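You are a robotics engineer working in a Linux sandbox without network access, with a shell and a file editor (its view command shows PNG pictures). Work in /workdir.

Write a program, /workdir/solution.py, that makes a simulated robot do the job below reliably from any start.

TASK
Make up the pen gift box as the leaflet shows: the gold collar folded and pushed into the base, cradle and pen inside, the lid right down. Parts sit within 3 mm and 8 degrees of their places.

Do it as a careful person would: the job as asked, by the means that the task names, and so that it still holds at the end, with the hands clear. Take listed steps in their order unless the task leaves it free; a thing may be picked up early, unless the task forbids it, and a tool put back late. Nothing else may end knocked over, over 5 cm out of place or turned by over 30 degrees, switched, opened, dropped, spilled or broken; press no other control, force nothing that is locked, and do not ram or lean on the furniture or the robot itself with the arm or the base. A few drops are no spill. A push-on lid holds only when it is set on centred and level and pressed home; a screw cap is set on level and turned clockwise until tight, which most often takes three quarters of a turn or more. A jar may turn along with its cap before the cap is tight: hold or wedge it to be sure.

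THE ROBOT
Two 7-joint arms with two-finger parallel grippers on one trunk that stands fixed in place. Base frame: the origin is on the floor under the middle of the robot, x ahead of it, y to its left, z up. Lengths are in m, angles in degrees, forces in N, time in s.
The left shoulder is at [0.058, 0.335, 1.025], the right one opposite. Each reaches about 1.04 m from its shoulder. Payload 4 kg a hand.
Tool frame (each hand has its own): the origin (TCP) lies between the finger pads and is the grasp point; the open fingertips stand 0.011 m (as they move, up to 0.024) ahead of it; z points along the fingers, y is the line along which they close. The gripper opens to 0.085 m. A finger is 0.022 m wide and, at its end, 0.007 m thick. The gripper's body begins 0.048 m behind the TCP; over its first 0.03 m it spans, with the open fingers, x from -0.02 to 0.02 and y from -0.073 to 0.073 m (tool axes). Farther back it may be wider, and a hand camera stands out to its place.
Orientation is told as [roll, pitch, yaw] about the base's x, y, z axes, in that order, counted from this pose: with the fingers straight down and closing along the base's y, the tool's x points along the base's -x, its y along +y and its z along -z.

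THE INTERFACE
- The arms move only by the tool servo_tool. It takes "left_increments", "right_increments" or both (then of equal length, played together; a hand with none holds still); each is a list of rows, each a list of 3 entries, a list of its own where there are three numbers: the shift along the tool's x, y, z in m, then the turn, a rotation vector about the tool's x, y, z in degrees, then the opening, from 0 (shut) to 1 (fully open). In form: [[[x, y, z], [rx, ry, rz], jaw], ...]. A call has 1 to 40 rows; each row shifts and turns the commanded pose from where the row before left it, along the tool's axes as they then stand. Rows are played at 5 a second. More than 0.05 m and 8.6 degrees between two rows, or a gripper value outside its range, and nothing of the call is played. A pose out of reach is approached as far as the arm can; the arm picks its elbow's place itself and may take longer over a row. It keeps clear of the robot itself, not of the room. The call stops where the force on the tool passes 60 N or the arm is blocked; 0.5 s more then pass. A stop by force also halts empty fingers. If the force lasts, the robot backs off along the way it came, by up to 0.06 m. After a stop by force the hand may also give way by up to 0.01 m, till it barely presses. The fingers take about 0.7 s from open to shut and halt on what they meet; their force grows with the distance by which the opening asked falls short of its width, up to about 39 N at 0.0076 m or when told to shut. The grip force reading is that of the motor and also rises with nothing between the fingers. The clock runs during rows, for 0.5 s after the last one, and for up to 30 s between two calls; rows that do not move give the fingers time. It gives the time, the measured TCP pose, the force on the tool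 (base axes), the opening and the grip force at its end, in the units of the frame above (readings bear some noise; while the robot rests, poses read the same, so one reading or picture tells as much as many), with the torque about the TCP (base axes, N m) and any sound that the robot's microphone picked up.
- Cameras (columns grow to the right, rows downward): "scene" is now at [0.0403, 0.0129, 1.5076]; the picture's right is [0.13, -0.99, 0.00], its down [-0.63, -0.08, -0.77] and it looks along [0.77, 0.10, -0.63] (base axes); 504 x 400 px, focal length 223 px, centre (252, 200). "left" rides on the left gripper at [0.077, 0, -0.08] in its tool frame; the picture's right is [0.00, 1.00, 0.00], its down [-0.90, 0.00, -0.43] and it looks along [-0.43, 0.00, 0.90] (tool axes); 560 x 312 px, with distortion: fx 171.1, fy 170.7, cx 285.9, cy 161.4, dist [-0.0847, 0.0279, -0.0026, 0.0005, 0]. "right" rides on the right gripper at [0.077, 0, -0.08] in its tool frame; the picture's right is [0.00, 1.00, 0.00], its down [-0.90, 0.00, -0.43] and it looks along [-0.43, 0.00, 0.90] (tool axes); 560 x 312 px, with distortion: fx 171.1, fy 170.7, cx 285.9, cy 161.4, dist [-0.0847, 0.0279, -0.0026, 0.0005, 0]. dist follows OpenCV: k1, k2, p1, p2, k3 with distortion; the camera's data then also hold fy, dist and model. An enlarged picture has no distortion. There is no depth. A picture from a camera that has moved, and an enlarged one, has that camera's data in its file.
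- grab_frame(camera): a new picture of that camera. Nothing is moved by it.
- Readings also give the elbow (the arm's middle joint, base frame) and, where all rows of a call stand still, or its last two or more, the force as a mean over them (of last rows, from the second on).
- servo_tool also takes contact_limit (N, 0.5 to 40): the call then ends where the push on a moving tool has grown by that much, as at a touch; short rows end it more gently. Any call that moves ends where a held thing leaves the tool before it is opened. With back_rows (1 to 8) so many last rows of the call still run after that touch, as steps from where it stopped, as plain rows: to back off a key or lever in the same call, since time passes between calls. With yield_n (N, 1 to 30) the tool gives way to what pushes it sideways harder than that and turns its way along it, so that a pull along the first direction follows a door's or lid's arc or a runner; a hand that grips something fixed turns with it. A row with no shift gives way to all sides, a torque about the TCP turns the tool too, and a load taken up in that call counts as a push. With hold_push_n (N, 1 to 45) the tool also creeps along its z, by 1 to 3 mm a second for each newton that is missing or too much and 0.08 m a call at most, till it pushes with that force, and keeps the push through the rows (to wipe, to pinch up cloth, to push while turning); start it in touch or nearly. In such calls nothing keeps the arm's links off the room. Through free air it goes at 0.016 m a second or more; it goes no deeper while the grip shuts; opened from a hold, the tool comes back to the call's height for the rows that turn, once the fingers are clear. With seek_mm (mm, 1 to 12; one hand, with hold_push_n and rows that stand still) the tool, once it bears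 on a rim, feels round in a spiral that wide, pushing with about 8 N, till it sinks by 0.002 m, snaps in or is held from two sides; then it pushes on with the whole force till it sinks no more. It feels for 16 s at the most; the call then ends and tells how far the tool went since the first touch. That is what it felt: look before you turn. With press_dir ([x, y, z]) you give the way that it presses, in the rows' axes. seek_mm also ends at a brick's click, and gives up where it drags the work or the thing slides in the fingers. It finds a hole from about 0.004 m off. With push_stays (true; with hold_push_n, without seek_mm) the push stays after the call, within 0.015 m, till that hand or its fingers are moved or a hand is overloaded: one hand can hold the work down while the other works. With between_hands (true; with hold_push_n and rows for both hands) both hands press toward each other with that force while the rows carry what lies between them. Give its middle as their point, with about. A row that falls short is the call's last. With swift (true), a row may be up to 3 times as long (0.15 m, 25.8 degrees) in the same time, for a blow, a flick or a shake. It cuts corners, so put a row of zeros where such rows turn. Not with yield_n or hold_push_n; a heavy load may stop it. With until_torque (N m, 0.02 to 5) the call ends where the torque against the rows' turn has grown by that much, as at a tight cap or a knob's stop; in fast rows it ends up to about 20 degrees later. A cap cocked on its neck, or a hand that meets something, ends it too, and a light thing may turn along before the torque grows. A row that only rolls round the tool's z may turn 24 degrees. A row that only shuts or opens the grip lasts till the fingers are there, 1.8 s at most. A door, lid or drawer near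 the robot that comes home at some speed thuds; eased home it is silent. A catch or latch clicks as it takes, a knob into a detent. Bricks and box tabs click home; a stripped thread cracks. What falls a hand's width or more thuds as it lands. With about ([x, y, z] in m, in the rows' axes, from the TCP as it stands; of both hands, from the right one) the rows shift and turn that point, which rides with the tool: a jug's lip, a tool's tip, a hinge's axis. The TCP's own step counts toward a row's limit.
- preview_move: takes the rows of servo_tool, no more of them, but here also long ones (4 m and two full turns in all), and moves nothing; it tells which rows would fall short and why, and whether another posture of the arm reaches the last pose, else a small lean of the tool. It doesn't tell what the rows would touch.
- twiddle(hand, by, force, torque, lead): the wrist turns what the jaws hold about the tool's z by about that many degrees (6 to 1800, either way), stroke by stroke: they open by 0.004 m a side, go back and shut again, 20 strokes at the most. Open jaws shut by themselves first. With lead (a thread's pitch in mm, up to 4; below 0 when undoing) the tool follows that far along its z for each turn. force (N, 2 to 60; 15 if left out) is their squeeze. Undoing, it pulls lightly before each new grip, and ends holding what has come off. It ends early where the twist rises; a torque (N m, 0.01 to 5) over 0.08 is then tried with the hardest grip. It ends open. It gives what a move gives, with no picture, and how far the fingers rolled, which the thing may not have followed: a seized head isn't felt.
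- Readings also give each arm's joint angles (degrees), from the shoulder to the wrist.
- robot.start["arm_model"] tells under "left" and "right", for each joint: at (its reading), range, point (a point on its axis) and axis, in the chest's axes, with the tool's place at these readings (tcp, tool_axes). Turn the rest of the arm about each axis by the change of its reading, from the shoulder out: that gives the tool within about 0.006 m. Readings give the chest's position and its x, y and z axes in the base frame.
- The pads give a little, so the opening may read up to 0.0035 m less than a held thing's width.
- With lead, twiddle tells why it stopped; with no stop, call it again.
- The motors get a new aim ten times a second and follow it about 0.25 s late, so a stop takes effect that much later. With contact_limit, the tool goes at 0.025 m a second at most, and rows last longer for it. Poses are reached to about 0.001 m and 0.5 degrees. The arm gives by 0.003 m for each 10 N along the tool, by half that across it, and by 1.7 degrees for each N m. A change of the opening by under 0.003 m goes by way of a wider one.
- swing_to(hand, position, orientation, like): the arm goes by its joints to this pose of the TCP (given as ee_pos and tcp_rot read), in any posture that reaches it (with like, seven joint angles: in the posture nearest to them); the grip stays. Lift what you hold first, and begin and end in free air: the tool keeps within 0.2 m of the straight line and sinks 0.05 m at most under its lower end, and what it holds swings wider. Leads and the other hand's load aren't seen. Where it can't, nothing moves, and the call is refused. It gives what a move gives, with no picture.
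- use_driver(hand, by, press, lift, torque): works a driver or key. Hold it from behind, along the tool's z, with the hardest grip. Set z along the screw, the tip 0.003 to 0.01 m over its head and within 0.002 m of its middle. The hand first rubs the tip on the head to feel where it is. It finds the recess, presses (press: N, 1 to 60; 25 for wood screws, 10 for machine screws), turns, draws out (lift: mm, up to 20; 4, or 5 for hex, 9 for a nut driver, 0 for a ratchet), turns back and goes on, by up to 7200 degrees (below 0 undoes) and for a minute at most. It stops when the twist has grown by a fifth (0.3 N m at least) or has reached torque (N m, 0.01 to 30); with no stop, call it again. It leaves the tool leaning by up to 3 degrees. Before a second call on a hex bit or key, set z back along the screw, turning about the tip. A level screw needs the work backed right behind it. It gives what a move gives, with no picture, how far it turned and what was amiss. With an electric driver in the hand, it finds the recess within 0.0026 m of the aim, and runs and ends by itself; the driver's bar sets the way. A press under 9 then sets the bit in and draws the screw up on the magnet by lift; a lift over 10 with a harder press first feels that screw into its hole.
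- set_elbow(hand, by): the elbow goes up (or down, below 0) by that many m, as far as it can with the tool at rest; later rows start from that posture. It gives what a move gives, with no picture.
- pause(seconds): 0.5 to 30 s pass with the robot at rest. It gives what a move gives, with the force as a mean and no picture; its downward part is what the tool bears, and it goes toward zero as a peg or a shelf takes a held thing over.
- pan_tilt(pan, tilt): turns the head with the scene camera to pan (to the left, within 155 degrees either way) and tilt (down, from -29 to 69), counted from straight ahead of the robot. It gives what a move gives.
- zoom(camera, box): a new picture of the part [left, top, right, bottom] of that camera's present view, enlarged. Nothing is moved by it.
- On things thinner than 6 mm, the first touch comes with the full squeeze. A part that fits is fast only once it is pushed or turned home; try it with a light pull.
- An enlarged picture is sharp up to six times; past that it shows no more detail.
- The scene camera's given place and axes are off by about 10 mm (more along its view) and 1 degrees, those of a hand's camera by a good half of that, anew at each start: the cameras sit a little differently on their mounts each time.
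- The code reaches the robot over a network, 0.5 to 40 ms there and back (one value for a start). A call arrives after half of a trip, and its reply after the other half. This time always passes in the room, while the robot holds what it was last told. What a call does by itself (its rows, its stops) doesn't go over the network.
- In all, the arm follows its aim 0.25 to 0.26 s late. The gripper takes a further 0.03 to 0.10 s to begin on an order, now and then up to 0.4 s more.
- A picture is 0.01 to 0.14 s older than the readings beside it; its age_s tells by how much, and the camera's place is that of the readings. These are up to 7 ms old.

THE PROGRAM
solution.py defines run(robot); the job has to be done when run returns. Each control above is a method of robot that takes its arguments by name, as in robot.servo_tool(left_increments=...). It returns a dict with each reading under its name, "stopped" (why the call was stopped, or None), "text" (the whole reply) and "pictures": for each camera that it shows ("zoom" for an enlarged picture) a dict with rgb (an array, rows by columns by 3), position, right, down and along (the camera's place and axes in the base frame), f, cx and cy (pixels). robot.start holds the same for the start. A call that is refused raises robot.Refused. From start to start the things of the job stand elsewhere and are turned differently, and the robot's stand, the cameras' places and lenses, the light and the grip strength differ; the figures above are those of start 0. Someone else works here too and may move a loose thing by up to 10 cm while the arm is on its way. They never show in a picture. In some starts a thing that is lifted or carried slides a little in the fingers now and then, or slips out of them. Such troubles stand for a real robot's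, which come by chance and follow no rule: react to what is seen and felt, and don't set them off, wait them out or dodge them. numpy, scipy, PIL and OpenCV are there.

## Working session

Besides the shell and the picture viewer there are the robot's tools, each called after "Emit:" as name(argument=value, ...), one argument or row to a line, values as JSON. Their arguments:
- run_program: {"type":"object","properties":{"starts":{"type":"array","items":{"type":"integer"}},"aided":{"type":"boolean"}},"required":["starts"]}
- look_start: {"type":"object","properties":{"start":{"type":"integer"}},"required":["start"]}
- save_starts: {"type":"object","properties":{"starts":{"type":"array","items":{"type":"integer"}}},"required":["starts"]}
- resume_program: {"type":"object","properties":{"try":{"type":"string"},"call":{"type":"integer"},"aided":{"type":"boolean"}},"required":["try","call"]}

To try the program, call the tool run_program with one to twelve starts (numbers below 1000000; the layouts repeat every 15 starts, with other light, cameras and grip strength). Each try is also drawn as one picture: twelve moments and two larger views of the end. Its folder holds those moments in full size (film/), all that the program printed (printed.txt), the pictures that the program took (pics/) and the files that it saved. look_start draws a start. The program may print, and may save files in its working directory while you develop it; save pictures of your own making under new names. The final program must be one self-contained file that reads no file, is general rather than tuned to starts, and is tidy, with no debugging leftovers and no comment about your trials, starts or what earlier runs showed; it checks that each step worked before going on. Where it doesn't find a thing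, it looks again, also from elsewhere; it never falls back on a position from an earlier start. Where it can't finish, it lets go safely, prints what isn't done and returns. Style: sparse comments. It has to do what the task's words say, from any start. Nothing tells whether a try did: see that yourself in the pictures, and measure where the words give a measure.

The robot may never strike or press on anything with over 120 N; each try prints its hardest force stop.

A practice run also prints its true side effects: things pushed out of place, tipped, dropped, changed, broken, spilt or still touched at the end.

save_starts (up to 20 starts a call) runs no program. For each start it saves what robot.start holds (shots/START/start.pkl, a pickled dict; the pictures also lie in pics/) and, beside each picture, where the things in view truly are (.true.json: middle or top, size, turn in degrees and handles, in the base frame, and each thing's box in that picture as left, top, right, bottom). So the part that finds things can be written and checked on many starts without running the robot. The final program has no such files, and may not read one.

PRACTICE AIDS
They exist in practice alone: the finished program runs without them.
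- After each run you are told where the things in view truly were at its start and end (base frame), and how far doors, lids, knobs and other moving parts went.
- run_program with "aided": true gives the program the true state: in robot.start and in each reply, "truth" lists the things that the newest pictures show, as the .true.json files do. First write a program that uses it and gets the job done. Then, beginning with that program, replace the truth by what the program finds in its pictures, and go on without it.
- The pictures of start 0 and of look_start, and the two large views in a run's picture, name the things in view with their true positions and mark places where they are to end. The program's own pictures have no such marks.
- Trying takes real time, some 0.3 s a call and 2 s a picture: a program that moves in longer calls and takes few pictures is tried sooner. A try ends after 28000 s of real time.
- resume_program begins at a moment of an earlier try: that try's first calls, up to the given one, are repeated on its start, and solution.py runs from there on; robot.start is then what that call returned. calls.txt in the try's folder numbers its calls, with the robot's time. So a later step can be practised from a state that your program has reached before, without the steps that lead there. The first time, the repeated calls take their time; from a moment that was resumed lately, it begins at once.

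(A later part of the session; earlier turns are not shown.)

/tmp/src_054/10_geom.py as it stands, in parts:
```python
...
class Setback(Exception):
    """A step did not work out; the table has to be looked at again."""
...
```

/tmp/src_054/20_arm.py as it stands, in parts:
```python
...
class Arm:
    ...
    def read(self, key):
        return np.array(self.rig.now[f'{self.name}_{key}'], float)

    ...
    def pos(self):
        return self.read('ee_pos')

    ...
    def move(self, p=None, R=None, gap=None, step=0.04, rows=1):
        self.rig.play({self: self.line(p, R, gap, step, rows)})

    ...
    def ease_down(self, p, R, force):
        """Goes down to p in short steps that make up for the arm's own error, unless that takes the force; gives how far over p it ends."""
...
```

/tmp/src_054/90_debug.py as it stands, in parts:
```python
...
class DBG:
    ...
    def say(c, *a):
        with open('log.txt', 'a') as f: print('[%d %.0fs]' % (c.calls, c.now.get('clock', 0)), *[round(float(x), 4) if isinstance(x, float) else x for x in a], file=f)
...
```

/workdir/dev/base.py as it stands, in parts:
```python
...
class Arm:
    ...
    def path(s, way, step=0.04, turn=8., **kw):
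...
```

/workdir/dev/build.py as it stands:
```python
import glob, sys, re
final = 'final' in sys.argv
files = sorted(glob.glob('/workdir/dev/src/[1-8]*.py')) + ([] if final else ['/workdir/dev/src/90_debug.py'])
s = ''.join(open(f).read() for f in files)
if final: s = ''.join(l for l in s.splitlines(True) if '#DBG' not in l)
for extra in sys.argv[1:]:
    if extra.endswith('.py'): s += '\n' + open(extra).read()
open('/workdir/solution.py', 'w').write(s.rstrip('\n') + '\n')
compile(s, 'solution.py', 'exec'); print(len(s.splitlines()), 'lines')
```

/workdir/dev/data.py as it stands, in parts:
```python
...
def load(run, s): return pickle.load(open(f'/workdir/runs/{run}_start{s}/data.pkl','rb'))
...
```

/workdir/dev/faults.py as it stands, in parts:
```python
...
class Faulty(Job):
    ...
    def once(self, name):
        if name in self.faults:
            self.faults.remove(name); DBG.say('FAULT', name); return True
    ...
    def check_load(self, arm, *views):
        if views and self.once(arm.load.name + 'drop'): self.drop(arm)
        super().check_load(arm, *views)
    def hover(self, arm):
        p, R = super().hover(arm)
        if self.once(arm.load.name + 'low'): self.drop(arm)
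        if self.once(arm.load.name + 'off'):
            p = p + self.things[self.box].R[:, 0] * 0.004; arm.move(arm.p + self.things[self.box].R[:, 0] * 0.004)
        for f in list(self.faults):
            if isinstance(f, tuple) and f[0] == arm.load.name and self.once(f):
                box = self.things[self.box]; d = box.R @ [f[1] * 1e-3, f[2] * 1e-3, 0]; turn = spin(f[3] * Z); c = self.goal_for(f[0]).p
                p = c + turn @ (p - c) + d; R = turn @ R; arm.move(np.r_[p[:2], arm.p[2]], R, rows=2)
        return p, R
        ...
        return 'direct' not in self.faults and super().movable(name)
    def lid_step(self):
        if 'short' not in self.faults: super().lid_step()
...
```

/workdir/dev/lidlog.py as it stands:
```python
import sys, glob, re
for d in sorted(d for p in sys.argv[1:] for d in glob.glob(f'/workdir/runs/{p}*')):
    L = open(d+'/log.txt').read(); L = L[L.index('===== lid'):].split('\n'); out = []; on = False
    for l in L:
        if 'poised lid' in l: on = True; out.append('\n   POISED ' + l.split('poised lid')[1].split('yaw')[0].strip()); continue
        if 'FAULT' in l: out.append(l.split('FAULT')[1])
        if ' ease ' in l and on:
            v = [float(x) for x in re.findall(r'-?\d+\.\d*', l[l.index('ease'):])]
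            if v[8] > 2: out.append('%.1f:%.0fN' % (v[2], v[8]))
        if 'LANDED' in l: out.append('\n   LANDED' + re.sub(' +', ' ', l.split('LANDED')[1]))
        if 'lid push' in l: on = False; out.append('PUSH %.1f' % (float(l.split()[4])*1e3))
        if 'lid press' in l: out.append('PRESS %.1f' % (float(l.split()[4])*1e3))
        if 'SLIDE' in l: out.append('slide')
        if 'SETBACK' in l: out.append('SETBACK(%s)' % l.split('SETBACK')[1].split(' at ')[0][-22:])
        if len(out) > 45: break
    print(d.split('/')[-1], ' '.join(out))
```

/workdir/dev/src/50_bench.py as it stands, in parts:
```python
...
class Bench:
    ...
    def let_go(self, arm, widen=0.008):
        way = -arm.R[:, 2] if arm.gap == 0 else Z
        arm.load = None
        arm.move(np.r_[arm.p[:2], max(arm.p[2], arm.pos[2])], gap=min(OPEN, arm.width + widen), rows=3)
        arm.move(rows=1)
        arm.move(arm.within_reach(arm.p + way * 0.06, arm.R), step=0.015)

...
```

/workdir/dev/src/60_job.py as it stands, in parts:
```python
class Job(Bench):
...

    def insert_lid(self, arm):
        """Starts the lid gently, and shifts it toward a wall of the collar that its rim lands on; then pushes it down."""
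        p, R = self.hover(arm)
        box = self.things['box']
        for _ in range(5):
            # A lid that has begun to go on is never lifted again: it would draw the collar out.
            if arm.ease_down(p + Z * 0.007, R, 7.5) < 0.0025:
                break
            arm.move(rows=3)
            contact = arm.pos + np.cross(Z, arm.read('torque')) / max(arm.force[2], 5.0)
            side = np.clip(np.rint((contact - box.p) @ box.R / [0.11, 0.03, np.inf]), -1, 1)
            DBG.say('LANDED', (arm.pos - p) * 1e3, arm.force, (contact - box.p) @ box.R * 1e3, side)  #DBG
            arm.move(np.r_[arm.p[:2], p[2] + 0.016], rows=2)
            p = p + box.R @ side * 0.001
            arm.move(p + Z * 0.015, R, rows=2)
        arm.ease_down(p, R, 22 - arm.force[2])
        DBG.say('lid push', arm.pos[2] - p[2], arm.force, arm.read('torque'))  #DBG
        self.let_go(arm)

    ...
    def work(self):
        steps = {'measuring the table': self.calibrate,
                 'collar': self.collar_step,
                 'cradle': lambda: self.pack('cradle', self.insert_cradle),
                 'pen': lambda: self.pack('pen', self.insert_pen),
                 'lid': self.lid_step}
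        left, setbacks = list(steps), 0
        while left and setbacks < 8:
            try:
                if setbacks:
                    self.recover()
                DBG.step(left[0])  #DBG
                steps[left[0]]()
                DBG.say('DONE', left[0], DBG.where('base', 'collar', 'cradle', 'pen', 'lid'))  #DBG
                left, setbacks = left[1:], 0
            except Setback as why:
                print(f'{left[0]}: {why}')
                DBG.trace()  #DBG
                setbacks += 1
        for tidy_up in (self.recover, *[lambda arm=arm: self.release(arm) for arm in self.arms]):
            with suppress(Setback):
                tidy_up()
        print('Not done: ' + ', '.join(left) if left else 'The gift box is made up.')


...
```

```bash
cd /workdir && python3 - <<'E'
import sys; sys.path.insert(0,'/workdir')
from dev.ed import F
with F('60') as f:
    f.sub("    def insert_lid(self, arm):","    def lid_step(self):",'''    def start_lid(self, arm):
        """Sets the lid on gently, and aims anew where its rim lands on the collar's edge; gives the tool pose with it right down."""
        aside = 0.0
        for force in (7.5, 7.5, 7.5, 7.5, 11, 14):
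            p, R = self.hover(arm)
            held, box = arm.load, self.things['box']
            self.check_load(arm)
            DBG.say('last look', (arm.load.p - held.p) * 1e3)  #DBG
            if np.linalg.norm(arm.load.p - held.p) > 0.002:
                continue
            p = p + box.R[:, 1] * aside
            if arm.ease_down(p + Z * 0.007, R, force) < 0.0025:
                return p, R
            arm.move(rows=3)
            touch = (arm.pos + np.cross(Z, arm.read('torque')) / max(arm.force[2], 5.0) - box.p) @ box.R[:, 1]
            DBG.say('LANDED', (arm.pos - p) * 1e3, arm.force, touch * 1e3)  #DBG
            arm.move(np.r_[arm.p[:2], p[2] + 0.025], step=0.008)
            if abs(touch) > 0.015:
                aside += np.copysign(0.001, touch)
            else:
                aside, self.measured = 0.0, None
        raise Setback('the lid does not go on')

    def insert_lid(self, arm):
        # A lid that has begun to go on is never lifted again: it would draw the collar out.
        p, R = self.start_lid(arm)
        arm.ease_down(p, R, 22 - arm.force[2])
        DBG.say('lid push', arm.pos[2] - p[2], arm.force, arm.read('torque'))  #DBG
        self.let_go(arm)

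''')
    f.rep("            except Setback as why:\n                print(f'{left[0]}: {why}')","            except Exception as why:\n                print(f'{left[0]}: {why}')")
    f.rep('''self.arms]):
            with suppress(Setback):
                tidy_up()''','''self.arms]):
            with suppress(Exception):
                tidy_up()''')
s=open('dev/faults.py').read()
s=s.replace("if isinstance(f, tuple) and f[0] == arm.load.name and self.once(f):","if isinstance(f, tuple) and f[0] == arm.load.name and (f[4:] and self.measured is self.__dict__.setdefault('first', self.measured) or not f[4:] and self.once(f)):")
open('dev/faults.py','w').write(s)
s=open('dev/lidlog.py').read()
s=s.replace("        if 'FAULT' in l:","        if 'last look' in l: out.append('look' + re.sub(' +', ' ', l.split('last look')[1]))\n        if 'FAULT' in l:")
open('dev/lidlog.py','w').write(s)
E
cat > dev/plan.py <<'E'
PLAN = {0: [('lid', 0, 2, 0, 'stay')], 1: [('lid', 0, -2, 0, 'stay')], 2: [('lid', 2, 0, 0, 'stay')], 3: [('lid', 0, -2.3, 0, 'stay')], 4: [('lid', 2.3, 0, 0, 'stay')], 5: [('lid', -2.3, 0, 0, 'stay')],
        6: [('lid', 0, 0, 1.3, 'stay')], 7: [('lid', 2, 2, 0, 'stay')], 8: [], 9: [], 10: [], 11: [], 12: [], 13: [], 14: []}
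E
python3 dev/build.py dev/faults.py dev/plan.py
```

```text
1965 lines
```

Emit:
run_program(
  starts=[87,88,89,90,91,92,93,94,95,96,97,98],
  aided=true,
)

```text
start 87: the program ran to its end; ended at 568 s after 423 calls; force stops 0; side effects: none; picture: runs/057_start87/film.png
truly, at the start (base frame, m): pen box base middle [0.816, -0.023, 0.752], turned 159.0 degrees; gold card collar middle [0.604, 0.068, 0.753], turned -83.0 degrees; velvet pen cradle middle [0.82, 0.154, 0.751], turned -38.0 degrees; lacquer pen middle [0.592, -0.17, 0.749], turned 154.0 degrees; pen box lid middle [0.758, -0.244, 0.75], turned -67.0 degrees; gold card collar left wall middle [0.593, 0.166, 0.753], turned to -0.0 degrees (shut 90.0, open 0.0); pen rest middle [0.629, -0.181, 0.745], turned -102.0 degrees; gold card collar front wall middle [0.563, 0.063, 0.753], turned to -0.0 degrees (shut 90.0, open 0.0); gold card collar back wall middle [0.646, 0.073, 0.753], turned to -0.0 degrees (shut 90.0, open 0.0); gold card collar right wall middle [0.616, -0.03, 0.753], turned to -0.0 degrees (shut 90.0, open 0.0)
truly, at the end (base frame, m): pen box base middle [0.71, -0.013, 0.752], turned 90.0 degrees; gold card collar middle [0.71, -0.013, 0.744], turned -90.0 degrees; velvet pen cradle middle [0.711, -0.014, 0.755], turned -90.0 degrees; lacquer pen middle [0.711, -0.014, 0.767], turned 90.0 degrees; pen box lid middle [0.71, -0.013, 0.774], turned 90.0 degrees; pen rest middle [0.629, -0.181, 0.745], turned -102.0 degrees
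truly, parts that move: gold card collar left wall turns from 90 (shut) to 0 (open) degrees: -0 at the start, -3.6 to 101.1 on the way, 89.5 at the end; gold card collar front wall turns from 90 (shut) to 0 (open) degrees: -0 at the start, -0 to 91.2 on the way, 88.1 at the end; gold card collar back wall turns from 90 (shut) to 0 (open) degrees: -0 at the start, -0 to 90.2 on the way, 89.8 at the end; gold card collar right wall turns from 90 (shut) to 0 (open) degrees: -0 at the start, -4.2 to 88.7 on the way, 88.6 at the end
pen: the box is out of reach
The gift box is made up.

start 88: the program ran to its end; ended at 448 s after 345 calls; force stops 0; side effects: none; picture: runs/057_start88/film.png
truly, at the start (base frame, m): pen box base middle [0.833, 0.131, 0.752], turned -118.0 degrees; gold card collar middle [0.613, 0.1, 0.753], turned -70.0 degrees; velvet pen cradle middle [0.68, 0.367, 0.751], turned 81.0 degrees; lacquer pen middle [0.578, -0.132, 0.746], turned -141.0 degrees; pen box lid middle [0.784, -0.208, 0.75], turned -95.0 degrees; pen rest middle [0.65, -0.15, 0.745], turned -90.0 degrees; gold card collar left wall middle [0.579, 0.192, 0.753], turned to -0.0 degrees (shut 90.0, open 0.0); gold card collar right wall middle [0.648, 0.007, 0.753], turned to -0.0 degrees (shut 90.0, open 0.0); gold card collar front wall middle [0.574, 0.085, 0.753], turned to -0.0 degrees (shut 90.0, open 0.0); gold card collar back wall middle [0.652, 0.114, 0.753], turned to -0.0 degrees (shut 90.0, open 0.0)
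truly, at the end (base frame, m): pen box base middle [0.602, -0.27, 0.752], turned -60.0 degrees; gold card collar middle [0.602, -0.271, 0.744], turned -60.0 degrees; velvet pen cradle middle [0.602, -0.27, 0.755], turned -60.0 degrees; lacquer pen middle [0.603, -0.27, 0.767], turned -60.0 degrees; pen box lid middle [0.602, -0.27, 0.774], turned -60.0 degrees; gold card collar right wall middle [0.643, -0.342, 0.76], turned to 89.9 degrees (shut 90.0, open 0.0); gold card collar front wall middle [0.58, -0.283, 0.76], turned to 89.7 degrees (shut 90.0, open 0.0); gold card collar back wall middle [0.624, -0.258, 0.76], turned to 88.3 degrees (shut 90.0, open 0.0); gold card collar left wall middle [0.561, -0.199, 0.76], turned to 88.3 degrees (shut 90.0, open 0.0)
truly, parts that move: gold card collar left wall turns from 90 (shut) to 0 (open) degrees: -0 at the start, -3.7 to 100.7 on the way, 88.3 at the end; gold card collar right wall turns from 90 (shut) to 0 (open) degrees: -0 at the start, -4.6 to 90.1 on the way, 89.9 at the end; gold card collar front wall turns from 90 (shut) to 0 (open) degrees: -0 at the start, -0 to 90.3 on the way, 89.7 at the end; gold card collar back wall turns from 90 (shut) to 0 (open) degrees: -0 at the start, -0.2 to 88.4 on the way, 88.3 at the end
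The gift box is made up.

start 89: the program ran to its end; ended at 468 s after 348 calls; force stops 0; side effects: none; picture: runs/057_start89/film.png
truly, at the start (base frame, m): pen box base middle [0.801, -0.074, 0.752], turned 57.0 degrees; gold card collar middle [0.603, -0.003, 0.753], turned -103.0 degrees; velvet pen cradle middle [0.758, 0.21, 0.751], turned 52.0 degrees; lacquer pen middle [0.592, -0.154, 0.746], turned 13.0 degrees; pen box lid middle [0.872, -0.271, 0.75], turned 23.0 degrees; gold card collar front wall middle [0.562, 0.006, 0.753], turned to -0.0 degrees (shut 90.0, open 0.0); gold card collar left wall middle [0.625, 0.093, 0.753], turned to -0.0 degrees (shut 90.0, open 0.0); pen rest middle [0.65, -0.25, 0.745], turned -90.0 degrees; gold card collar right wall middle [0.58, -0.1, 0.753], turned to -0.0 degrees (shut 90.0, open 0.0); gold card collar back wall middle [0.643, -0.013, 0.753], turned to -0.0 degrees (shut 90.0, open 0.0)
truly, at the end (base frame, m): pen box base middle [0.583, 0.239, 0.752], turned 90.0 degrees; gold card collar middle [0.584, 0.24, 0.744], turned -90.0 degrees; velvet pen cradle middle [0.583, 0.24, 0.755], turned -89.0 degrees; lacquer pen middle [0.583, 0.239, 0.767], turned -89.0 degrees; pen box lid middle [0.584, 0.238, 0.774], turned 90.0 degrees; gold card collar left wall middle [0.583, 0.321, 0.76], turned to 92.6 degrees (shut 90.0, open 0.0); gold card collar front wall middle [0.558, 0.239, 0.76], turned to 89.3 degrees (shut 90.0, open 0.0); gold card collar back wall middle [0.609, 0.24, 0.76], turned to 88.7 degrees (shut 90.0, open 0.0); pen rest middle [0.65, -0.25, 0.745], turned -90.0 degrees; gold card collar right wall middle [0.584, 0.156, 0.76], turned to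 86.6 degrees (shut 90.0, open 0.0)
truly, parts that move: gold card collar front wall turns from 90 (shut) to 0 (open) degrees: -0 at the start, -0 to 89.9 on the way, 89.3 at the end; gold card collar left wall turns from 90 (shut) to 0 (open) degrees: -0 at the start, -4.8 to 93.7 on the way, 92.6 at the end; gold card collar right wall turns from 90 (shut) to 0 (open) degrees: -0 at the start, -3.7 to 100.4 on the way, 86.6 at the end; gold card collar back wall turns from 90 (shut) to 0 (open) degrees: -0 at the start, -0.5 to 89.4 on the way, 88.7 at the end
The gift box is made up.

start 90: the program ran to its end; ended at 524 s after 399 calls; force stops 0; side effects: none; picture: runs/057_start90/film.png
truly, at the start (base frame, m): pen box base middle [0.802, 0.118, 0.752], turned 177.0 degrees; gold card collar middle [0.627, 0.102, 0.753], turned -102.0 degrees; velvet pen cradle middle [0.744, 0.383, 0.751], turned 143.0 degrees; lacquer pen middle [0.565, -0.086, 0.746], turned 129.0 degrees; pen box lid middle [0.849, -0.25, 0.75], turned 36.0 degrees; gold card collar left wall middle [0.648, 0.198, 0.753], turned to -0.0 degrees (shut 90.0, open 0.0); gold card collar front wall middle [0.586, 0.111, 0.753], turned to -0.0 degrees (shut 90.0, open 0.0); pen rest middle [0.65, -0.2, 0.745], turned -90.0 degrees; gold card collar back wall middle [0.668, 0.093, 0.753], turned to -0.0 degrees (shut 90.0, open 0.0); gold card collar right wall middle [0.605, 0.006, 0.753], turned to -0.0 degrees (shut 90.0, open 0.0)
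truly, at the end (base frame, m): pen box base middle [0.705, -0.014, 0.752], turned 91.0 degrees; gold card collar middle [0.705, -0.014, 0.744], turned -89.0 degrees; velvet pen cradle middle [0.706, -0.015, 0.755], turned 90.0 degrees; lacquer pen middle [0.706, -0.015, 0.767], turned 90.0 degrees; pen box lid middle [0.705, -0.014, 0.774], turned 91.0 degrees; pen rest middle [0.65, -0.2, 0.745], turned -90.0 degrees
truly, parts that move: gold card collar left wall turns from 90 (shut) to 0 (open) degrees: -0 at the start, -4.6 to 89.2 on the way, 89 at the end; gold card collar front wall turns from 90 (shut) to 0 (open) degrees: -0 at the start, -0 to 90 on the way, 89.2 at the end; gold card collar back wall turns from 90 (shut) to 0 (open) degrees: -0 at the start, -1 to 89.1 on the way, 88.8 at the end; gold card collar right wall turns from 90 (shut) to 0 (open) degrees: -0 at the start, -4.3 to 101.2 on the way, 89.1 at the end
The gift box is made up.

start 91: the program ran to its end; ended at 481 s after 395 calls; force stops 0; side effects: none; picture: runs/057_start91/film.png
truly, at the start (base frame, m): pen box base middle [0.817, 0.106, 0.752], turned 122.0 degrees; gold card collar middle [0.658, 0.16, 0.753], turned -80.0 degrees; velvet pen cradle middle [0.771, 0.315, 0.751], turned -175.0 degrees; lacquer pen middle [0.764, -0.237, 0.746], turned -12.0 degrees; pen box lid middle [0.715, -0.032, 0.75], turned 177.0 degrees; gold card collar left wall middle [0.641, 0.258, 0.753], turned to -0.0 degrees (shut 90.0, open 0.0); gold card collar front wall middle [0.617, 0.153, 0.753], turned to -0.0 degrees (shut 90.0, open 0.0); pen rest middle [0.65, -0.2, 0.745], turned -90.0 degrees; gold card collar back wall middle [0.699, 0.168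, 0.753], turned to -0.0 degrees (shut 90.0, open 0.0); gold card collar right wall middle [0.675, 0.063, 0.753], turned to -0.0 degrees (shut 90.0, open 0.0)
truly, at the end (base frame, m): pen box base middle [0.575, -0.09, 0.752], turned 90.0 degrees; gold card collar middle [0.575, -0.091, 0.744], turned -90.0 degrees; velvet pen cradle middle [0.576, -0.09, 0.755], turned 90.0 degrees; lacquer pen middle [0.576, -0.09, 0.767], turned 90.0 degrees; pen box lid middle [0.575, -0.089, 0.774], turned 90.0 degrees; gold card collar right wall middle [0.576, -0.172, 0.76], turned to 91.9 degrees (shut 90.0, open 0.0); pen rest middle [0.65, -0.2, 0.745], turned -90.0 degrees
truly, parts that move: gold card collar left wall turns from 90 (shut) to 0 (open) degrees: -0 at the start, -3.9 to 96.1 on the way, 86.9 at the end; gold card collar front wall turns from 90 (shut) to 0 (open) degrees: -0 at the start, -0 to 89.4 on the way, 88.9 at the end; gold card collar back wall turns from 90 (shut) to 0 (open) degrees: -0 at the start, -0.1 to 89.5 on the way, 89.1 at the end; gold card collar right wall turns from 90 (shut) to 0 (open) degrees: -0 at the start, -4.6 to 92.9 on the way, 91.9 at the end
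The gift box is made up.

start 92: the program ran to its end; ended at 569 s after 445 calls; force stops 0; side effects: none; picture: runs/057_start92/film.png
truly, at the start (base frame, m): pen box base middle [0.856, 0.149, 0.752], turned 171.0 degrees; gold card collar middle [0.664, 0.11, 0.753], turned -88.0 degrees; velvet pen cradle middle [0.762, 0.315, 0.751], turned -126.0 degrees; lacquer pen middle [0.657, -0.12, 0.746], turned -118.0 degrees; pen box lid middle [0.848, -0.008, 0.75], turned 45.0 degrees; pen rest middle [0.7, -0.15, 0.745], turned -90.0 degrees; gold card collar right wall middle [0.668, 0.012, 0.753], turned to -0.0 degrees (shut 90.0, open 0.0); gold card collar front wall middle [0.623, 0.109, 0.753], turned to -0.0 degrees (shut 90.0, open 0.0); gold card collar back wall middle [0.706, 0.112, 0.753], turned to -0.0 degrees (shut 90.0, open 0.0); gold card collar left wall middle [0.661, 0.209, 0.753], turned to -0.0 degrees (shut 90.0, open 0.0)
truly, at the end (base frame, m): pen box base middle [0.627, -0.043, 0.752], turned 75.0 degrees; gold card collar middle [0.627, -0.042, 0.744], turned -105.0 degrees; velvet pen cradle middle [0.627, -0.043, 0.755], turned 75.0 degrees; lacquer pen middle [0.627, -0.042, 0.767], turned -105.0 degrees; pen box lid middle [0.627, -0.042, 0.774], turned 75.0 degrees
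truly, parts that move: gold card collar right wall turns from 90 (shut) to 0 (open) degrees: -0 at the start, -4.7 to 89.2 on the way, 89.1 at the end; gold card collar front wall turns from 90 (shut) to 0 (open) degrees: -0 at the start, -0 to 89.8 on the way, 88.8 at the end; gold card collar back wall turns from 90 (shut) to 0 (open) degrees: -0 at the start, -1.1 to 89.4 on the way, 89.2 at the end; gold card collar left wall turns from 90 (shut) to 0 (open) degrees: -0 at the start, -3.5 to 96.6 on the way, 89.1 at the end
The gift box is made up.

start 93: the program ran to its end; ended at 579 s after 490 calls; force stops 0; side effects: none; picture: runs/057_start93/film.png
truly, at the start (base frame, m): pen box base middle [0.832, 0.013, 0.752], turned 120.0 degrees; gold card collar middle [0.684, -0.04, 0.753], turned -106.0 degrees; velvet pen cradle middle [0.768, 0.297, 0.751], turned 122.0 degrees; lacquer pen middle [0.568, -0.2, 0.751], turned -85.0 degrees; pen box lid middle [0.787, -0.297, 0.75], turned 130.0 degrees; pen rest middle [0.568, -0.2, 0.745], turned -85.0 degrees; gold card collar right wall middle [0.656, -0.135, 0.753], turned to -0.0 degrees (shut 90.0, open 0.0); gold card collar front wall middle [0.644, -0.028, 0.753], turned to -0.0 degrees (shut 90.0, open 0.0); gold card collar back wall middle [0.724, -0.052, 0.753], turned to -0.0 degrees (shut 90.0, open 0.0); gold card collar left wall middle [0.711, 0.055, 0.753], turned to -0.0 degrees (shut 90.0, open 0.0)
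truly, at the end (base frame, m): pen box base middle [0.592, 0.075, 0.752], turned 75.0 degrees; gold card collar middle [0.592, 0.075, 0.744], turned -105.0 degrees; velvet pen cradle middle [0.593, 0.075, 0.755], turned 75.0 degrees; lacquer pen middle [0.593, 0.075, 0.767], turned -105.0 degrees; pen box lid middle [0.592, 0.074, 0.774], turned -105.0 degrees; pen rest middle [0.574, -0.198, 0.745], turned -84.0 degrees
truly, parts that move: gold card collar right wall turns from 90 (shut) to 0 (open) degrees: -0 at the start, -4.9 to 101.1 on the way, 88.4 at the end; gold card collar front wall turns from 90 (shut) to 0 (open) degrees: -0 at the start, -0 to 89.9 on the way, 89 at the end; gold card collar back wall turns from 90 (shut) to 0 (open) degrees: -0 at the start, -0 to 89.3 on the way, 89 at the end; gold card collar left wall turns from 90 (shut) to 0 (open) degrees: -0 at the start, -4.8 to 90 on the way, 89.7 at the end
The gift box is made up.

start 94: the program ran to its end; ended at 529 s after 406 calls; force stops 0; side effects: none; picture: runs/057_start94/film.png
truly, at the start (base frame, m): pen box base middle [0.816, 0.15, 0.752], turned -13.0 degrees; gold card collar middle [0.65, 0.148, 0.753], turned -86.0 degrees; velvet pen cradle middle [0.737, 0.35, 0.751], turned -135.0 degrees; lacquer pen middle [0.628, -0.245, 0.746], turned -38.0 degrees; pen box lid middle [0.781, -0.044, 0.75], turned 50.0 degrees; pen rest middle [0.63, -0.132, 0.745], turned -104.0 degrees; gold card collar front wall middle [0.608, 0.144, 0.753], turned to -0.0 degrees (shut 90.0, open 0.0); gold card collar left wall middle [0.642, 0.246, 0.753], turned to -0.0 degrees (shut 90.0, open 0.0); gold card collar right wall middle [0.657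, 0.049, 0.753], turned to -0.0 degrees (shut 90.0, open 0.0); gold card collar back wall middle [0.691, 0.151, 0.753], turned to -0.0 degrees (shut 90.0, open 0.0)
truly, at the end (base frame, m): pen box base middle [0.573, -0.035, 0.752], turned -90.0 degrees; gold card collar middle [0.573, -0.035, 0.744], turned -90.0 degrees; velvet pen cradle middle [0.573, -0.036, 0.755], turned 91.0 degrees; lacquer pen middle [0.573, -0.036, 0.767], turned 91.0 degrees; pen box lid middle [0.573, -0.035, 0.774], turned 90.0 degrees
truly, parts that move: gold card collar front wall turns from 90 (shut) to 0 (open) degrees: -0 at the start, -0 to 89.6 on the way, 89.5 at the end; gold card collar left wall turns from 90 (shut) to 0 (open) degrees: -0 at the start, -3.6 to 95.4 on the way, 88.5 at the end; gold card collar right wall turns from 90 (shut) to 0 (open) degrees: -0 at the start, -4.4 to 89.7 on the way, 89.6 at the end; gold card collar back wall turns from 90 (shut) to 0 (open) degrees: -0 at the start, -0 to 88.9 on the way, 88.5 at the end
The gift box is made up.

start 95: the program ran to its end; ended at 683 s after 560 calls; force stops 0; side effects: none; picture: runs/057_start95/film.png
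truly, at the start (base frame, m): pen box base middle [0.812, 0.073, 0.752], turned -172.0 degrees; gold card collar middle [0.641, 0.073, 0.753], turned -89.0 degrees; velvet pen cradle middle [0.723, 0.323, 0.751], turned -127.0 degrees; lacquer pen middle [0.542, -0.189, 0.746], turned 88.0 degrees; pen box lid middle [0.835, -0.243, 0.75], turned 94.0 degrees; gold card collar left wall middle [0.64, 0.171, 0.753], turned to -0.0 degrees (shut 90.0, open 0.0); gold card collar front wall middle [0.599, 0.072, 0.753], turned to -0.0 degrees (shut 90.0, open 0.0); gold card collar back wall middle [0.683, 0.073, 0.753], turned to -0.0 degrees (shut 90.0, open 0.0); pen rest middle [0.618, -0.127, 0.745], turned -78.0 degrees; gold card collar right wall middle [0.642, -0.026, 0.753], turned to -0.0 degrees (shut 90.0, open 0.0)
truly, at the end (base frame, m): pen box base middle [0.59, 0.196, 0.752], turned -104.0 degrees; gold card collar middle [0.59, 0.196, 0.744], turned -104.0 degrees; velvet pen cradle middle [0.591, 0.197, 0.755], turned 75.0 degrees; lacquer pen middle [0.591, 0.197, 0.767], turned 75.0 degrees; pen box lid middle [0.59, 0.195, 0.774], turned 76.0 degrees; gold card collar left wall middle [0.611, 0.275, 0.76], turned to 93.6 degrees (shut 90.0, open 0.0); gold card collar front wall middle [0.565, 0.203, 0.76], turned to 88.6 degrees (shut 90.0, open 0.0); gold card collar back wall middle [0.615, 0.19, 0.76], turned to 89.4 degrees (shut 90.0, open 0.0)
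truly, parts that move: gold card collar left wall turns from 90 (shut) to 0 (open) degrees: -0 at the start, -4.8 to 94 on the way, 93.6 at the end; gold card collar front wall turns from 90 (shut) to 0 (open) degrees: -0 at the start, -0 to 89.8 on the way, 88.6 at the end; gold card collar back wall turns from 90 (shut) to 0 (open) degrees: -0 at the start, -0.1 to 90.1 on the way, 89.4 at the end; gold card collar right wall turns from 90 (shut) to 0 (open) degrees: -0 at the start, -4.2 to 96.9 on the way, 86.6 at the end
The gift box is made up.

start 96: the program ran to its end; ended at 510 s after 392 calls; force stops 0; side effects: none; picture: runs/057_start96/film.png
truly, at the start (base frame, m): pen box base middle [0.826, 0.268, 0.752], turned -91.0 degrees; gold card collar middle [0.607, 0.186, 0.753], turned -80.0 degrees; velvet pen cradle middle [0.702, 0.377, 0.751], turned -85.0 degrees; lacquer pen middle [0.584, -0.06, 0.746], turned -105.0 degrees; pen box lid middle [0.726, 0.076, 0.75], turned -84.0 degrees; gold card collar left wall middle [0.59, 0.284, 0.753], turned to -0.0 degrees (shut 90.0, open 0.0); gold card collar front wall middle [0.565, 0.179, 0.753], turned to -0.0 degrees (shut 90.0, open 0.0); gold card collar back wall middle [0.648, 0.194, 0.753], turned to -0.0 degrees (shut 90.0, open 0.0); gold card collar right wall middle [0.623, 0.089, 0.753], turned to -0.0 degrees (shut 90.0, open 0.0); pen rest middle [0.65, -0.1, 0.745], turned -90.0 degrees
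truly, at the end (base frame, m): pen box base middle [0.583, -0.239, 0.752], turned -90.0 degrees; gold card collar middle [0.583, -0.24, 0.744], turned -90.0 degrees; velvet pen cradle middle [0.583, -0.239, 0.755], turned -91.0 degrees; lacquer pen middle [0.583, -0.239, 0.767], turned -91.0 degrees; pen box lid middle [0.582, -0.239, 0.774], turned -90.0 degrees; gold card collar right wall middle [0.582, -0.322, 0.76], turned to 91.6 degrees (shut 90.0, open 0.0); gold card collar front wall middle [0.557, -0.24, 0.76], turned to 88.5 degrees (shut 90.0, open 0.0); gold card collar back wall middle [0.608, -0.24, 0.76], turned to 89.5 degrees (shut 90.0, open 0.0); wooden block middle [0.607, 0.186, 0.746], turned -80.0 degrees; gold card collar left wall middle [0.583, -0.157, 0.76], turned to 87.0 degrees (shut 90.0, open 0.0)
truly, parts that move: gold card collar left wall turns from 90 (shut) to 0 (open) degrees: -0 at the start, -4 to 95.7 on the way, 87 at the end; gold card collar front wall turns from 90 (shut) to 0 (open) degrees: -0 at the start, -0 to 88.6 on the way, 88.5 at the end; gold card collar back wall turns from 90 (shut) to 0 (open) degrees: -0 at the start, -0 to 89.9 on the way, 89.5 at the end; gold card collar right wall turns from 90 (shut) to 0 (open) degrees: -0 at the start, -4.5 to 92.3 on the way, 91.6 at the end
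The gift box is made up.

start 97: the program ran to its end; ended at 863 s after 551 calls; force stops 0; side effects: none; picture: runs/057_start97/film.png
truly, at the start (base frame, m): pen box base middle [0.783, 0.039, 0.752], turned -86.0 degrees; gold card collar middle [0.637, -0.064, 0.753], turned -80.0 degrees; velvet pen cradle middle [0.756, 0.229, 0.751], turned -119.0 degrees; lacquer pen middle [0.594, -0.321, 0.749], turned -17.0 degrees; pen box lid middle [0.843, -0.19, 0.75], turned -99.0 degrees; gold card collar left wall middle [0.62, 0.033, 0.753], turned to -0.0 degrees (shut 90.0, open 0.0); gold card collar right wall middle [0.655, -0.161, 0.753], turned to -0.0 degrees (shut 90.0, open 0.0); gold card collar front wall middle [0.596, -0.071, 0.753], turned to -0.0 degrees (shut 90.0, open 0.0); pen rest middle [0.634, -0.32, 0.745], turned -82.0 degrees; gold card collar back wall middle [0.679, -0.056, 0.753], turned to -0.0 degrees (shut 90.0, open 0.0)
truly, at the end (base frame, m): pen box base middle [0.58, 0.168, 0.752], turned -90.0 degrees; gold card collar middle [0.719, 0.044, 0.741], turned -90.0 degrees; velvet pen cradle middle [0.719, 0.043, 0.752], turned 90.0 degrees; lacquer pen middle [0.719, 0.044, 0.764], turned 90.0 degrees; pen box lid middle [0.718, 0.044, 0.767], turned -90.0 degrees; pen rest middle [0.634, -0.32, 0.745], turned -82.0 degrees
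truly, parts that move: gold card collar left wall turns from 90 (shut) to 0 (open) degrees: -0 at the start, -4.2 to 97.3 on the way, 88.6 at the end; gold card collar right wall turns from 90 (shut) to 0 (open) degrees: -0 at the start, -4.7 to 90.6 on the way, 89.6 at the end; gold card collar front wall turns from 90 (shut) to 0 (open) degrees: -0 at the start, -0 to 89.6 on the way, 88.2 at the end; gold card collar back wall turns from 90 (shut) to 0 (open) degrees: -0 at the start, -0 to 90 on the way, 89.8 at the end
lid: the box is not where it was
lid: the box is not where it was
lid: the box is not where it was
lid: the box is not where it was
lid: the box is not where it was
lid: the box is nowhere to be seen
lid: the box is not where it was
lid: the box is nowhere to be seen
Not done: lid

start 98: the program ran to its end; ended at 486 s after 379 calls; force stops 0; side effects: none; picture: runs/057_start98/film.png
truly, at the start (base frame, m): pen box base middle [0.752, -0.098, 0.752], turned -95.0 degrees; gold card collar middle [0.636, -0.107, 0.753], turned -99.0 degrees; velvet pen cradle middle [0.67, 0.209, 0.751], turned -86.0 degrees; lacquer pen middle [0.71, -0.32, 0.746], turned 76.0 degrees; pen box lid middle [0.821, -0.39, 0.75], turned 94.0 degrees; gold card collar left wall middle [0.651, -0.009, 0.753], turned to -0.0 degrees (shut 90.0, open 0.0); gold card collar front wall middle [0.595, -0.101, 0.753], turned to -0.0 degrees (shut 90.0, open 0.0); gold card collar right wall middle [0.621, -0.205, 0.753], turned to -0.0 degrees (shut 90.0, open 0.0); pen rest middle [0.65, -0.3, 0.745], turned -90.0 degrees; gold card collar back wall middle [0.677, -0.113, 0.753], turned to -0.0 degrees (shut 90.0, open 0.0)
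truly, at the end (base frame, m): pen box base middle [0.58, 0.106, 0.752], turned -90.0 degrees; gold card collar middle [0.581, 0.105, 0.744], turned -90.0 degrees; velvet pen cradle middle [0.581, 0.105, 0.755], turned -90.0 degrees; lacquer pen middle [0.581, 0.105, 0.767], turned 90.0 degrees; pen box lid middle [0.58, 0.106, 0.774], turned -90.0 degrees; pen rest middle [0.65, -0.3, 0.745], turned -90.0 degrees; gold card collar left wall middle [0.581, 0.188, 0.76], turned to 88.5 degrees (shut 90.0, open 0.0)
truly, parts that move: gold card collar left wall turns from 90 (shut) to 0 (open) degrees: -0 at the start, -4.6 to 89.3 on the way, 88.5 at the end; gold card collar front wall turns from 90 (shut) to 0 (open) degrees: -0 at the start, -0 to 89.5 on the way, 88.3 at the end; gold card collar right wall turns from 90 (shut) to 0 (open) degrees: -0 at the start, -4.1 to 100 on the way, 89.6 at the end; gold card collar back wall turns from 90 (shut) to 0 (open) degrees: -0 at the start, -1.2 to 91.1 on the way, 89.6 at the end
The gift box is made up.
```

```bash
cd /workdir && python3 dev/lidlog.py 057 | cut -c1-260; awk '/===== lid/{p=1} p' runs/057_start97/log.txt | grep -v " rest " | cut -c1-170 | sed 's/  */ /g' | awk '/poised/{p=1} p' | head -50; awk '/===== pen/{p=1} /===== lid/{exit} p' runs/057_start87/log.txt | grep -v " rest \| ease " | cut -c1-200 | sed 's/  */ /g' | head -16
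```

```text
057_start87 
   POISED [ 2.  0. 45.] look [0.08 0.24 0.24] 3.6:3N 3.5:6N PUSH -0.2 PRESS -1.3
057_start88 slide 
   POISED [ 0.4 -1.4 47. ] look [-0. 0.28 0.18] 3.5:2N 3.4:5N PUSH 0.2 PRESS -0.9
057_start89 
   POISED [-0. -1. 46.] look [ 0.01 -0.04 -0.01] 3.7:4N PUSH 0.4 PRESS -1.0
057_start90 
   POISED [-0. -2. 46.] look [-0.14 -0.02 -0.36] 4.5:3N 4.6:4N 4.2:6N 4.3:7N 
   LANDED [ 1.14 0.39 11.32] [1. 1. 6.3] -32.852 
   POISED [-1. -1. 46.] look [ 0.05 -0.19 0.23] 3.3:4N 3.1:6N PUSH -0.6 PRESS -0.4
057_start91 
   POISED [ 0.  0. 47.] look [ 0.25 0.14 -0. ] 4.0:2N 4.0:8N 
   LANDED [ 0.79 -0.87 11.03] [-0.3 0.4 6.8] 31.4967 
   POISED [-1.  1. 47.] look [-0.18 -0.12 -0.05] 4.4:4N 4.3:6N 4.2:9N 
   LANDED [ 0.53 -0.54 11.2 ] [-0.6 0.2 8. ] 33.7425 
   POISED [-1.  0. 47.] look [-0.44 0.15 0.25] 3.2:2N 3.0:5N PUSH -0.3 PRESS -1.1
057_start92 
   POISED [ 0.3 -1.  46. ] look [-0.32 -0.08 0.22] 4.5:3N 4.4:6N 4.4:10N 
   LANDED [ 0.51 0.55 11.31] [-2.9 0.1 8.2] 12.8027 
   POISED [ 0.5 -1.9 47. ] look [-0.24 0.11 0.09] 4.7:4N 4.6:6N 4.5:8N 
   LANDED [ 0.32 0.84 11.67] [-0.6 -1.3 6.7] 27.7199 
   POISED [ 0.3 -1.  46. ] look [ 0.01 -0.13 0.07] 3.9:2N PUSH -0.1 PRESS -0.6
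057_start93 
   POISED [-1.  -0.2 46. ] look [-0.11 0.12 0.12] 4.5:5N 4.3:8N 
   LANDED [ 0.55 0.19 11.16] [-1.2 -1. 8.6] 24.3548 
   POISED [-1.  -0.2 46. ] look [-0.14 0.01 -0.01] 4.5:2N 4.3:5N 4.2:6N 4.1:10N 
   LANDED [ 0.44 0.57 11.12] [-0.8 -0.7 10.1] 26.161 
   POISED [-1.2  0.7 46. ] look [-0.33 -0.22 -0.39] 3.2:3N 3.0:4N 2.8:7N 
   LANDED [0.42 0.89 9.66] [0.2 0. 5.4] 2.4755 
   POISED [ 0.  0. 46.] look [-0.1 -0.08 -0.24] 3.4:2N 3.0:6N 2.9:7N 
   LANDED [0.45 0.13 9.65] [-1.2 -0.4 7.2] 4.5443 
   POISED [-0.2  1.  46. ] look [-0.19 -0.09 -0.1 ] PUSH -0.2 PRESS -0.4
057_start94 
   POISED [ 0. -1. 45.] look [-0. -0.07 0.12] 3.9:3N 3.6:6N 3.5:7N 
   LANDED [ 0.49 0.37 10.55] [-0.5 -0.2 7.2] 14.9813 
   POISED [-0. -0. 46.] look [ 0.28 0.23 -0.01] 3.1:6N PUSH -0.4 PRESS -1.1
057_start95 
   POISED [-1.9 -0.5 46. ] look [ 0.3 -0.06 0. ] 4.0:3N 3.6:3N 3.7:7N 3.7:8N 3.6:9N 
   LANDED [ 0.81 1.04 10.52] [-1.8 -1.4 8.8] 1.4668 
   POISED [-0.7 -1.2 46. ] look [-0.18 -0. 0.18] 4.4:2N 4.2:5N 4.2:7N 4.2:9N 
   LANDED [ 0.19 0.18 11.12] [1.2 0.5 7.8] 22.0052 
   POISED [ 0.5 -1.9 47. ] look [-0.05 0.44 -0.17] 4.3:3N 4.3:4N 4.2:5N 4.2:6N 4.2:8N 
   LANDED [-0.16 0.41 11.1 ] [-0.7 0.8 8.6] 27.9942 
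   POISED [-1.2  0.7 46. ] look [ 0.05 -0.11 0.18] 4.4:2N 4.5:4N 4.4:7N 4.3:8N 
   LANDED [ 0.28 0.68 11.29] [ 0.3 -0.5 8.1] -18.7468 
   POISED [-0.3  1.  47. ] look [0.41 0.02 0.14] 3.4:4N 3.3:6N 3.2:6N 3.0:7N PUSH 0.1 PRESS -0.7
057_start96 
   POISED [ 0. -0. 47.] look [0.49 0.64 0.11] 4.9:3N 4.9:5N 4.8:7N 4.7:8N 
   LANDED [ 0.51 -0.21 11.7 ] [ 0.3 -0.7 8.6] 0.6269 
   POISED [ 1.  0. 45.] look [-0.03 0.25 0.38] 4.1:2N 4.0:5N 3.9:6N 0.2:3N PUSH 0.2 PRESS -1.1
057_start97 
   POISED [-1. -0. 46.] look [-0.18 0.06 0.11] 4.7:2N 4.2:6N 4.0:7N 4.1:11N 
   LANDED [ 0.96 -0.03 11. ] [-0.9 -0.1 10.6] -26.9068 
   POISED [-3. -1. 45.] look [0.1 0.05 0.21] 4.6:4N 4.2:4N 3.9:8N 
   LANDED [-0.64 -0.13 5.8 ] [ 0.6 -0.5 -2.1] -6.6993 SETBACK(ox is not where it was) SETBACK(ox is not where it was) SETBACK(ox is not where it was) SETBACK(ox is not where it was) SETBACK(ox is not where it was) SETBACK( is nowhere to be seen) SETBACK(ox is 
057_start98 
   POISED [ 0. -1. 46.] look [-0.05 0.24 0.05] 3.2:6N PUSH -0.7 PRESS -0.4
[351 448s] poised lid [-1. -0. 46.] yaw 0 tilt 0
[354 450s] #63 lid held left [579.1 168.7 779.7] tilt [ 0.1 -0. ] m [0.98] err [ 0.1 -0.3 -1.3] yaw -0.7 t0
[354 450s] last look [-0.18 0.06 0.11]
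[354 450s] ease [ 0.16 -0.03 8.9 ] [ 0.15 -0.06 -0.28] [ 0.1 -0.7 -0.7] [0. 0.02 0.01]
[355 451s] ease [-0.04 -0.13 6.4 ] [ 0.15 -0.06 -0.28] [0.2 0.3 0.5] [ 0.03 -0.02 0.02]
[356 452s] ease [ 0.56 -1.23 4.7 ] [ 0.05 -0.16 -0.45] [-0.4 -0.7 2.2] [-0.16 0.03 -0.09]
[357 453s] ease [ 0.16 -0.43 4.5 ] [ 0.05 -0.25 0.17] [ 0. -0.8 1.3] [-0.22 -0.05 0.03]
[358 453s] ease [ 0.56 -0.23 4.2 ] [-0.05 -0.45 0.12] [-1.1 0.1 5.9] [-0.26 -0.1 -0.01]
[359 454s] ease [ 0.56 -0.13 4. ] [-0.05 -0.64 0.07] [-0.5 -1.4 6.6] [-0.25 -0.16 -0.04]
[360 455s] ease [0.76 0.17 4.1 ] [ 0.05 -0.35 0.09] [-1.8 0.3 11.2] [-0.22 -0.28 -0.02]
[361 456s] LANDED [ 0.96 -0.03 11. ] [-0.9 -0.1 10.6] -26.9068
[365 459s] stands 0.9704 [-1.09 1.74 0. ] -0.1803 green 0.8588964
[366 459s] #64 lid held left [581. 167.6 801.2] tilt [0.4 0.5] m [0.99 0.98] err [ 0.1 0.5 -0.8] yaw -0.3 t1
[369 462s] stands 0.9896 [-1.34 1.47 0. ] -0.1612 green 0.8709478
[370 462s] #65 lid held left [579.4 167.7 789.5] tilt [0.4 0.4] m [0.99 0.98] err [ 0.5 -0.4 -0.5] yaw -0.3 t1
[371 463s] ease [-0.12 0.88 7.95] [0.41 0.48 0.06] [0.3 0.3 0.5] [-0.01 -0.04 0.01]
[372 464s] ease [-0.02 1.28 5.55] [-0.09 0.48 0.06] [-0.5 0.6 -0.5] [0.07 0. 0. ]
[373 464s] ease [-0.32 -0.02 5.65] [-0.09 -0.01 -0.02] [-0.4 0.7 1. ] [0.01 0.02 0.03]
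[374 465s] ease [-0.32 0.08 3.15] [-0.09 -0.01 0.08] [-0.1 0.8 -0.2] [ 0. -0.01 -0.01]
[375 466s] ease [-0.22 0.18 2.05] [-0.09 -0.01 -0.02] [ 0.1 -0.8 -0.3] [0.02 0.01 0.03]
[376 467s] ease [-0.02 -0.12 -1.05] [-0.09 -0.01 -0.02] [-0.5 -0.2 -0.8] [-0.01 0. 0.02]
[376 467s] poised lid [-3. -1. 45.] yaw 0 tilt 0
[379 469s] #66 lid held left [578.2 168.7 778.3] tilt [-0.2 -0.2] m [0.98] err [ 0.1 -0.3 -0.7] yaw -0.3 t0
[379 469s] last look [0.1 0.05 0.21]
[379 469s] ease [-1.74 0.37 7.5 ] [-0.09 -0.01 0.08] [-0.1 0. 0.4] [-0.02 0.01 -0.03]
[380 470s] ease [-0.24 -0.13 6.6 ] [-0.09 -0.01 -0.02] [-0.5 0.2 -0.9] [-0.02 0. 0.05]
[381 470s] ease [-0.44 -0.03 4.9 ] [-0.09 -0.11 0.01] [ 1. 0.2 -0.3] [ 0.01 -0.01 -0.02]
[382 471s] ease [-0.14 -0.13 4.6 ] [-0.09 -0.3 0.06] [0.3 0.2 3.5] [0. 0. 0.01]
[383 472s] ease [ 0.26 -0.23 4.2 ] [-0.09 -0.4 0.08] [-1.5 0.4 4.4] [ 0.03 -0.14 -0.01]
[384 473s] ease [ 0.46 -0.33 3.9 ] [ 0.01 -0.59 0.03] [-2.4 1.2 8.3] [ 0.1 -0.16 0.06]
[385 474s] LANDED [-0.64 -0.13 5.8 ] [ 0.6 -0.5 -2.1] -6.6993
[386 475s] MOVED gold card collar [0.579, 0.168, 0.744] -90.0 -> [0.58, 0.168, 0.765] -90.0 tilt 0 hand 0.08 lid_step>insert_lid>start_lid>move
[386 475s] MOVED velvet pen cradle [0.579, 0.168, 0.755] 90.0 -> [0.581, 0.168, 0.776] 90.0 tilt 0 hand 0.07 lid_step>insert_lid>start_lid>move
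[386 475s] MOVED lacquer pen [0.579, 0.169, 0.767] 90.0 -> [0.581, 0.169, 0.788] 90.0 tilt 124 hand 0.05 lid_step>insert_lid>start_lid>move
[387 476s] MOVED gold card collar [0.58, 0.168, 0.765] -90.0 -> [0.581, 0.166, 0.776] -90.0 tilt 0 hand 0.07 start_lid>hover>hover>travel
[387 476s] MOVED velvet pen cradle [0.581, 0.168, 0.776] 90.0 -> [0.582, 0.165, 0.788] 90.0 tilt 0 hand 0.06 start_lid>hover>hover>travel
[387 476s] MOVED lacquer pen [0.581, 0.169, 0.788] 90.0 -> [0.582, 0.166, 0.799] 90.0 tilt 124 hand 0.04 start_lid>hover>hover>travel
[390 479s] MOVED gold card collar [0.581, 0.166, 0.776] -90.0 -> [0.581, 0.427, 0.794] -90.0 tilt 0 hand 0.27 start_lid>hover>hover>travel
[390 479s] MOVED velvet pen cradle [0.581, 0.165, 0.787] 90.0 -> [0.582, 0.426, 0.806] 90.0 tilt 0 hand 0.27 start_lid>hover>hover>travel
[390 479s] MOVED lacquer pen [0.581, 0.166, 0.799] 90.0 -> [0.582, 0.427, 0.817] 90.0 tilt 124 hand 0.27 start_lid>hover>hover>travel
[393 485s] #67 box right [580.3 166.5 739.9] tilt [0. 0.] [88.8 86.6 88.3 88.1 0.8 -0.3] m 0 err [ 0.3 -1.5 -0.1] yaw -0.4
[394 485s] #68 box right [579.3 168.5 739.9] tilt [0. 0.] [88.3 88.3 88.3 88.3 0. 0. ] m 0 err [-0.7 0.5 -0.1] yaw 0.0
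[394 485s] SETBACK the box is not where it was at work:1789 > lid_step:1948 > lid_step:1731 > insert_lid:1723 > start_lid:1702 > hover:1925 > hover:1330 > measure_box:124
[397 497s] MOVED gold card collar [0.581, 0.427, 0.794] -90.0 -> [0.719, 0.045, 0.774] -90.0 tilt 0 hand 0.41 _run_code>recover>put_back>travel
[397 497s] MOVED velvet pen cradle [0.582, 0.426, 0.805] 90.0 -> [0.72, 0.044, 0.785] 90.0 tilt 0 hand 0.41 _run_code>recover>put_back>travel
[397 497s] MOVED lacquer pen [0.582, 0.427, 0.817] 90.0 -> [0.72, 0.045, 0.796] 90.0 tilt 124 hand 0.41 _run_code>recover>put_back>travel
[398 501s] MOVED gold card collar [0.719, 0.045, 0.774] -90.0 -> [0.718, 0.044, 0.741] -90.0 tilt 0 hand 0.01 _run_code>recover>put_back>lower
[398 501s] MOVED velvet pen cradle [0.72, 0.044, 0.785] 90.0 -> [0.718, 0.043, 0.752] 90.0 tilt 0 hand 0.00 _run_code>recover>put_back>lower
[398 501s] MOVED lacquer pen [0.72, 0.045, 0.796] 90.0 -> [0.718, 0.044, 0.764] 90.0 tilt 124 hand 0.01 _run_code>recover>put_back>lower
[404 509s] ===== lid
[286 401s] ===== pen
[287 401s] stands 0.9041 [-0.97 -0.55 0. ] -0.2158 green 0.6080129
[290 409s] #51 pen left [ 592. -171.5 740.9] tilt [-0. 0.] [0.2] m [0.94] err [-0. -1.5 -2.1] yaw -0.7
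[294 412s] #53 pen left [ 592.4 -170.9 743.4] tilt [-2.8 0. ] [0.1] m [0.97 0.94] err [ 0.2 -0.7 0.3] yaw 0.2
[294 412s] grip pen 1.4264 gap 0.026 tilt 14.8232 at [ 3.66 -0. 24.85] None
[294 412s] take pen roll 0.0247
[299 419s] grasp left pen width 0.0118 force 31.8 [-0.6 0.8 -0.1] [ 0.13 -0.65 0.11]
[302 422s] #54 pen held left [ 592.6 -172.2 798.9] tilt [-9.8 0. ] [-0.1] m [0.93] err [-0.3 -0.8 0.8] yaw -0.2
[302 422s] SETBACK the box is out of reach at work:1789 > <lambda>:1781 > pack:1950 > pack:1647 > insert_pen:1684 > hover:1925 > hover:1325
[311 439s] ===== pen
[313 440s] stands 0.9054 [-1.06 -0.52 0. ] -0.1197 green 0.6065205
[316 448s] #57 pen left [ 593.5 -171.9 744.4] tilt [-2.7 -0. ] [0.1] m [0.97] err [ 0.2 -0.8 0.4] yaw 0.2
[320 450s] #59 pen left [ 593. -171.7 744.2] tilt [-3.2 -0. ] [0.1] m [0.95 0.94] err [-0.3 -0.6 0.2] yaw 0.4
[320 450s] grip pen 1.4274 gap 0.026 tilt 15.238 at [ 3.66 0. 24.85] None
[320 450s] take pen roll -0.0054
[327 459s] grasp left pen width 0.0112 force 31.7 [-0.2 -0.6 0. ] [-0.25 -0.05 0.47]
```

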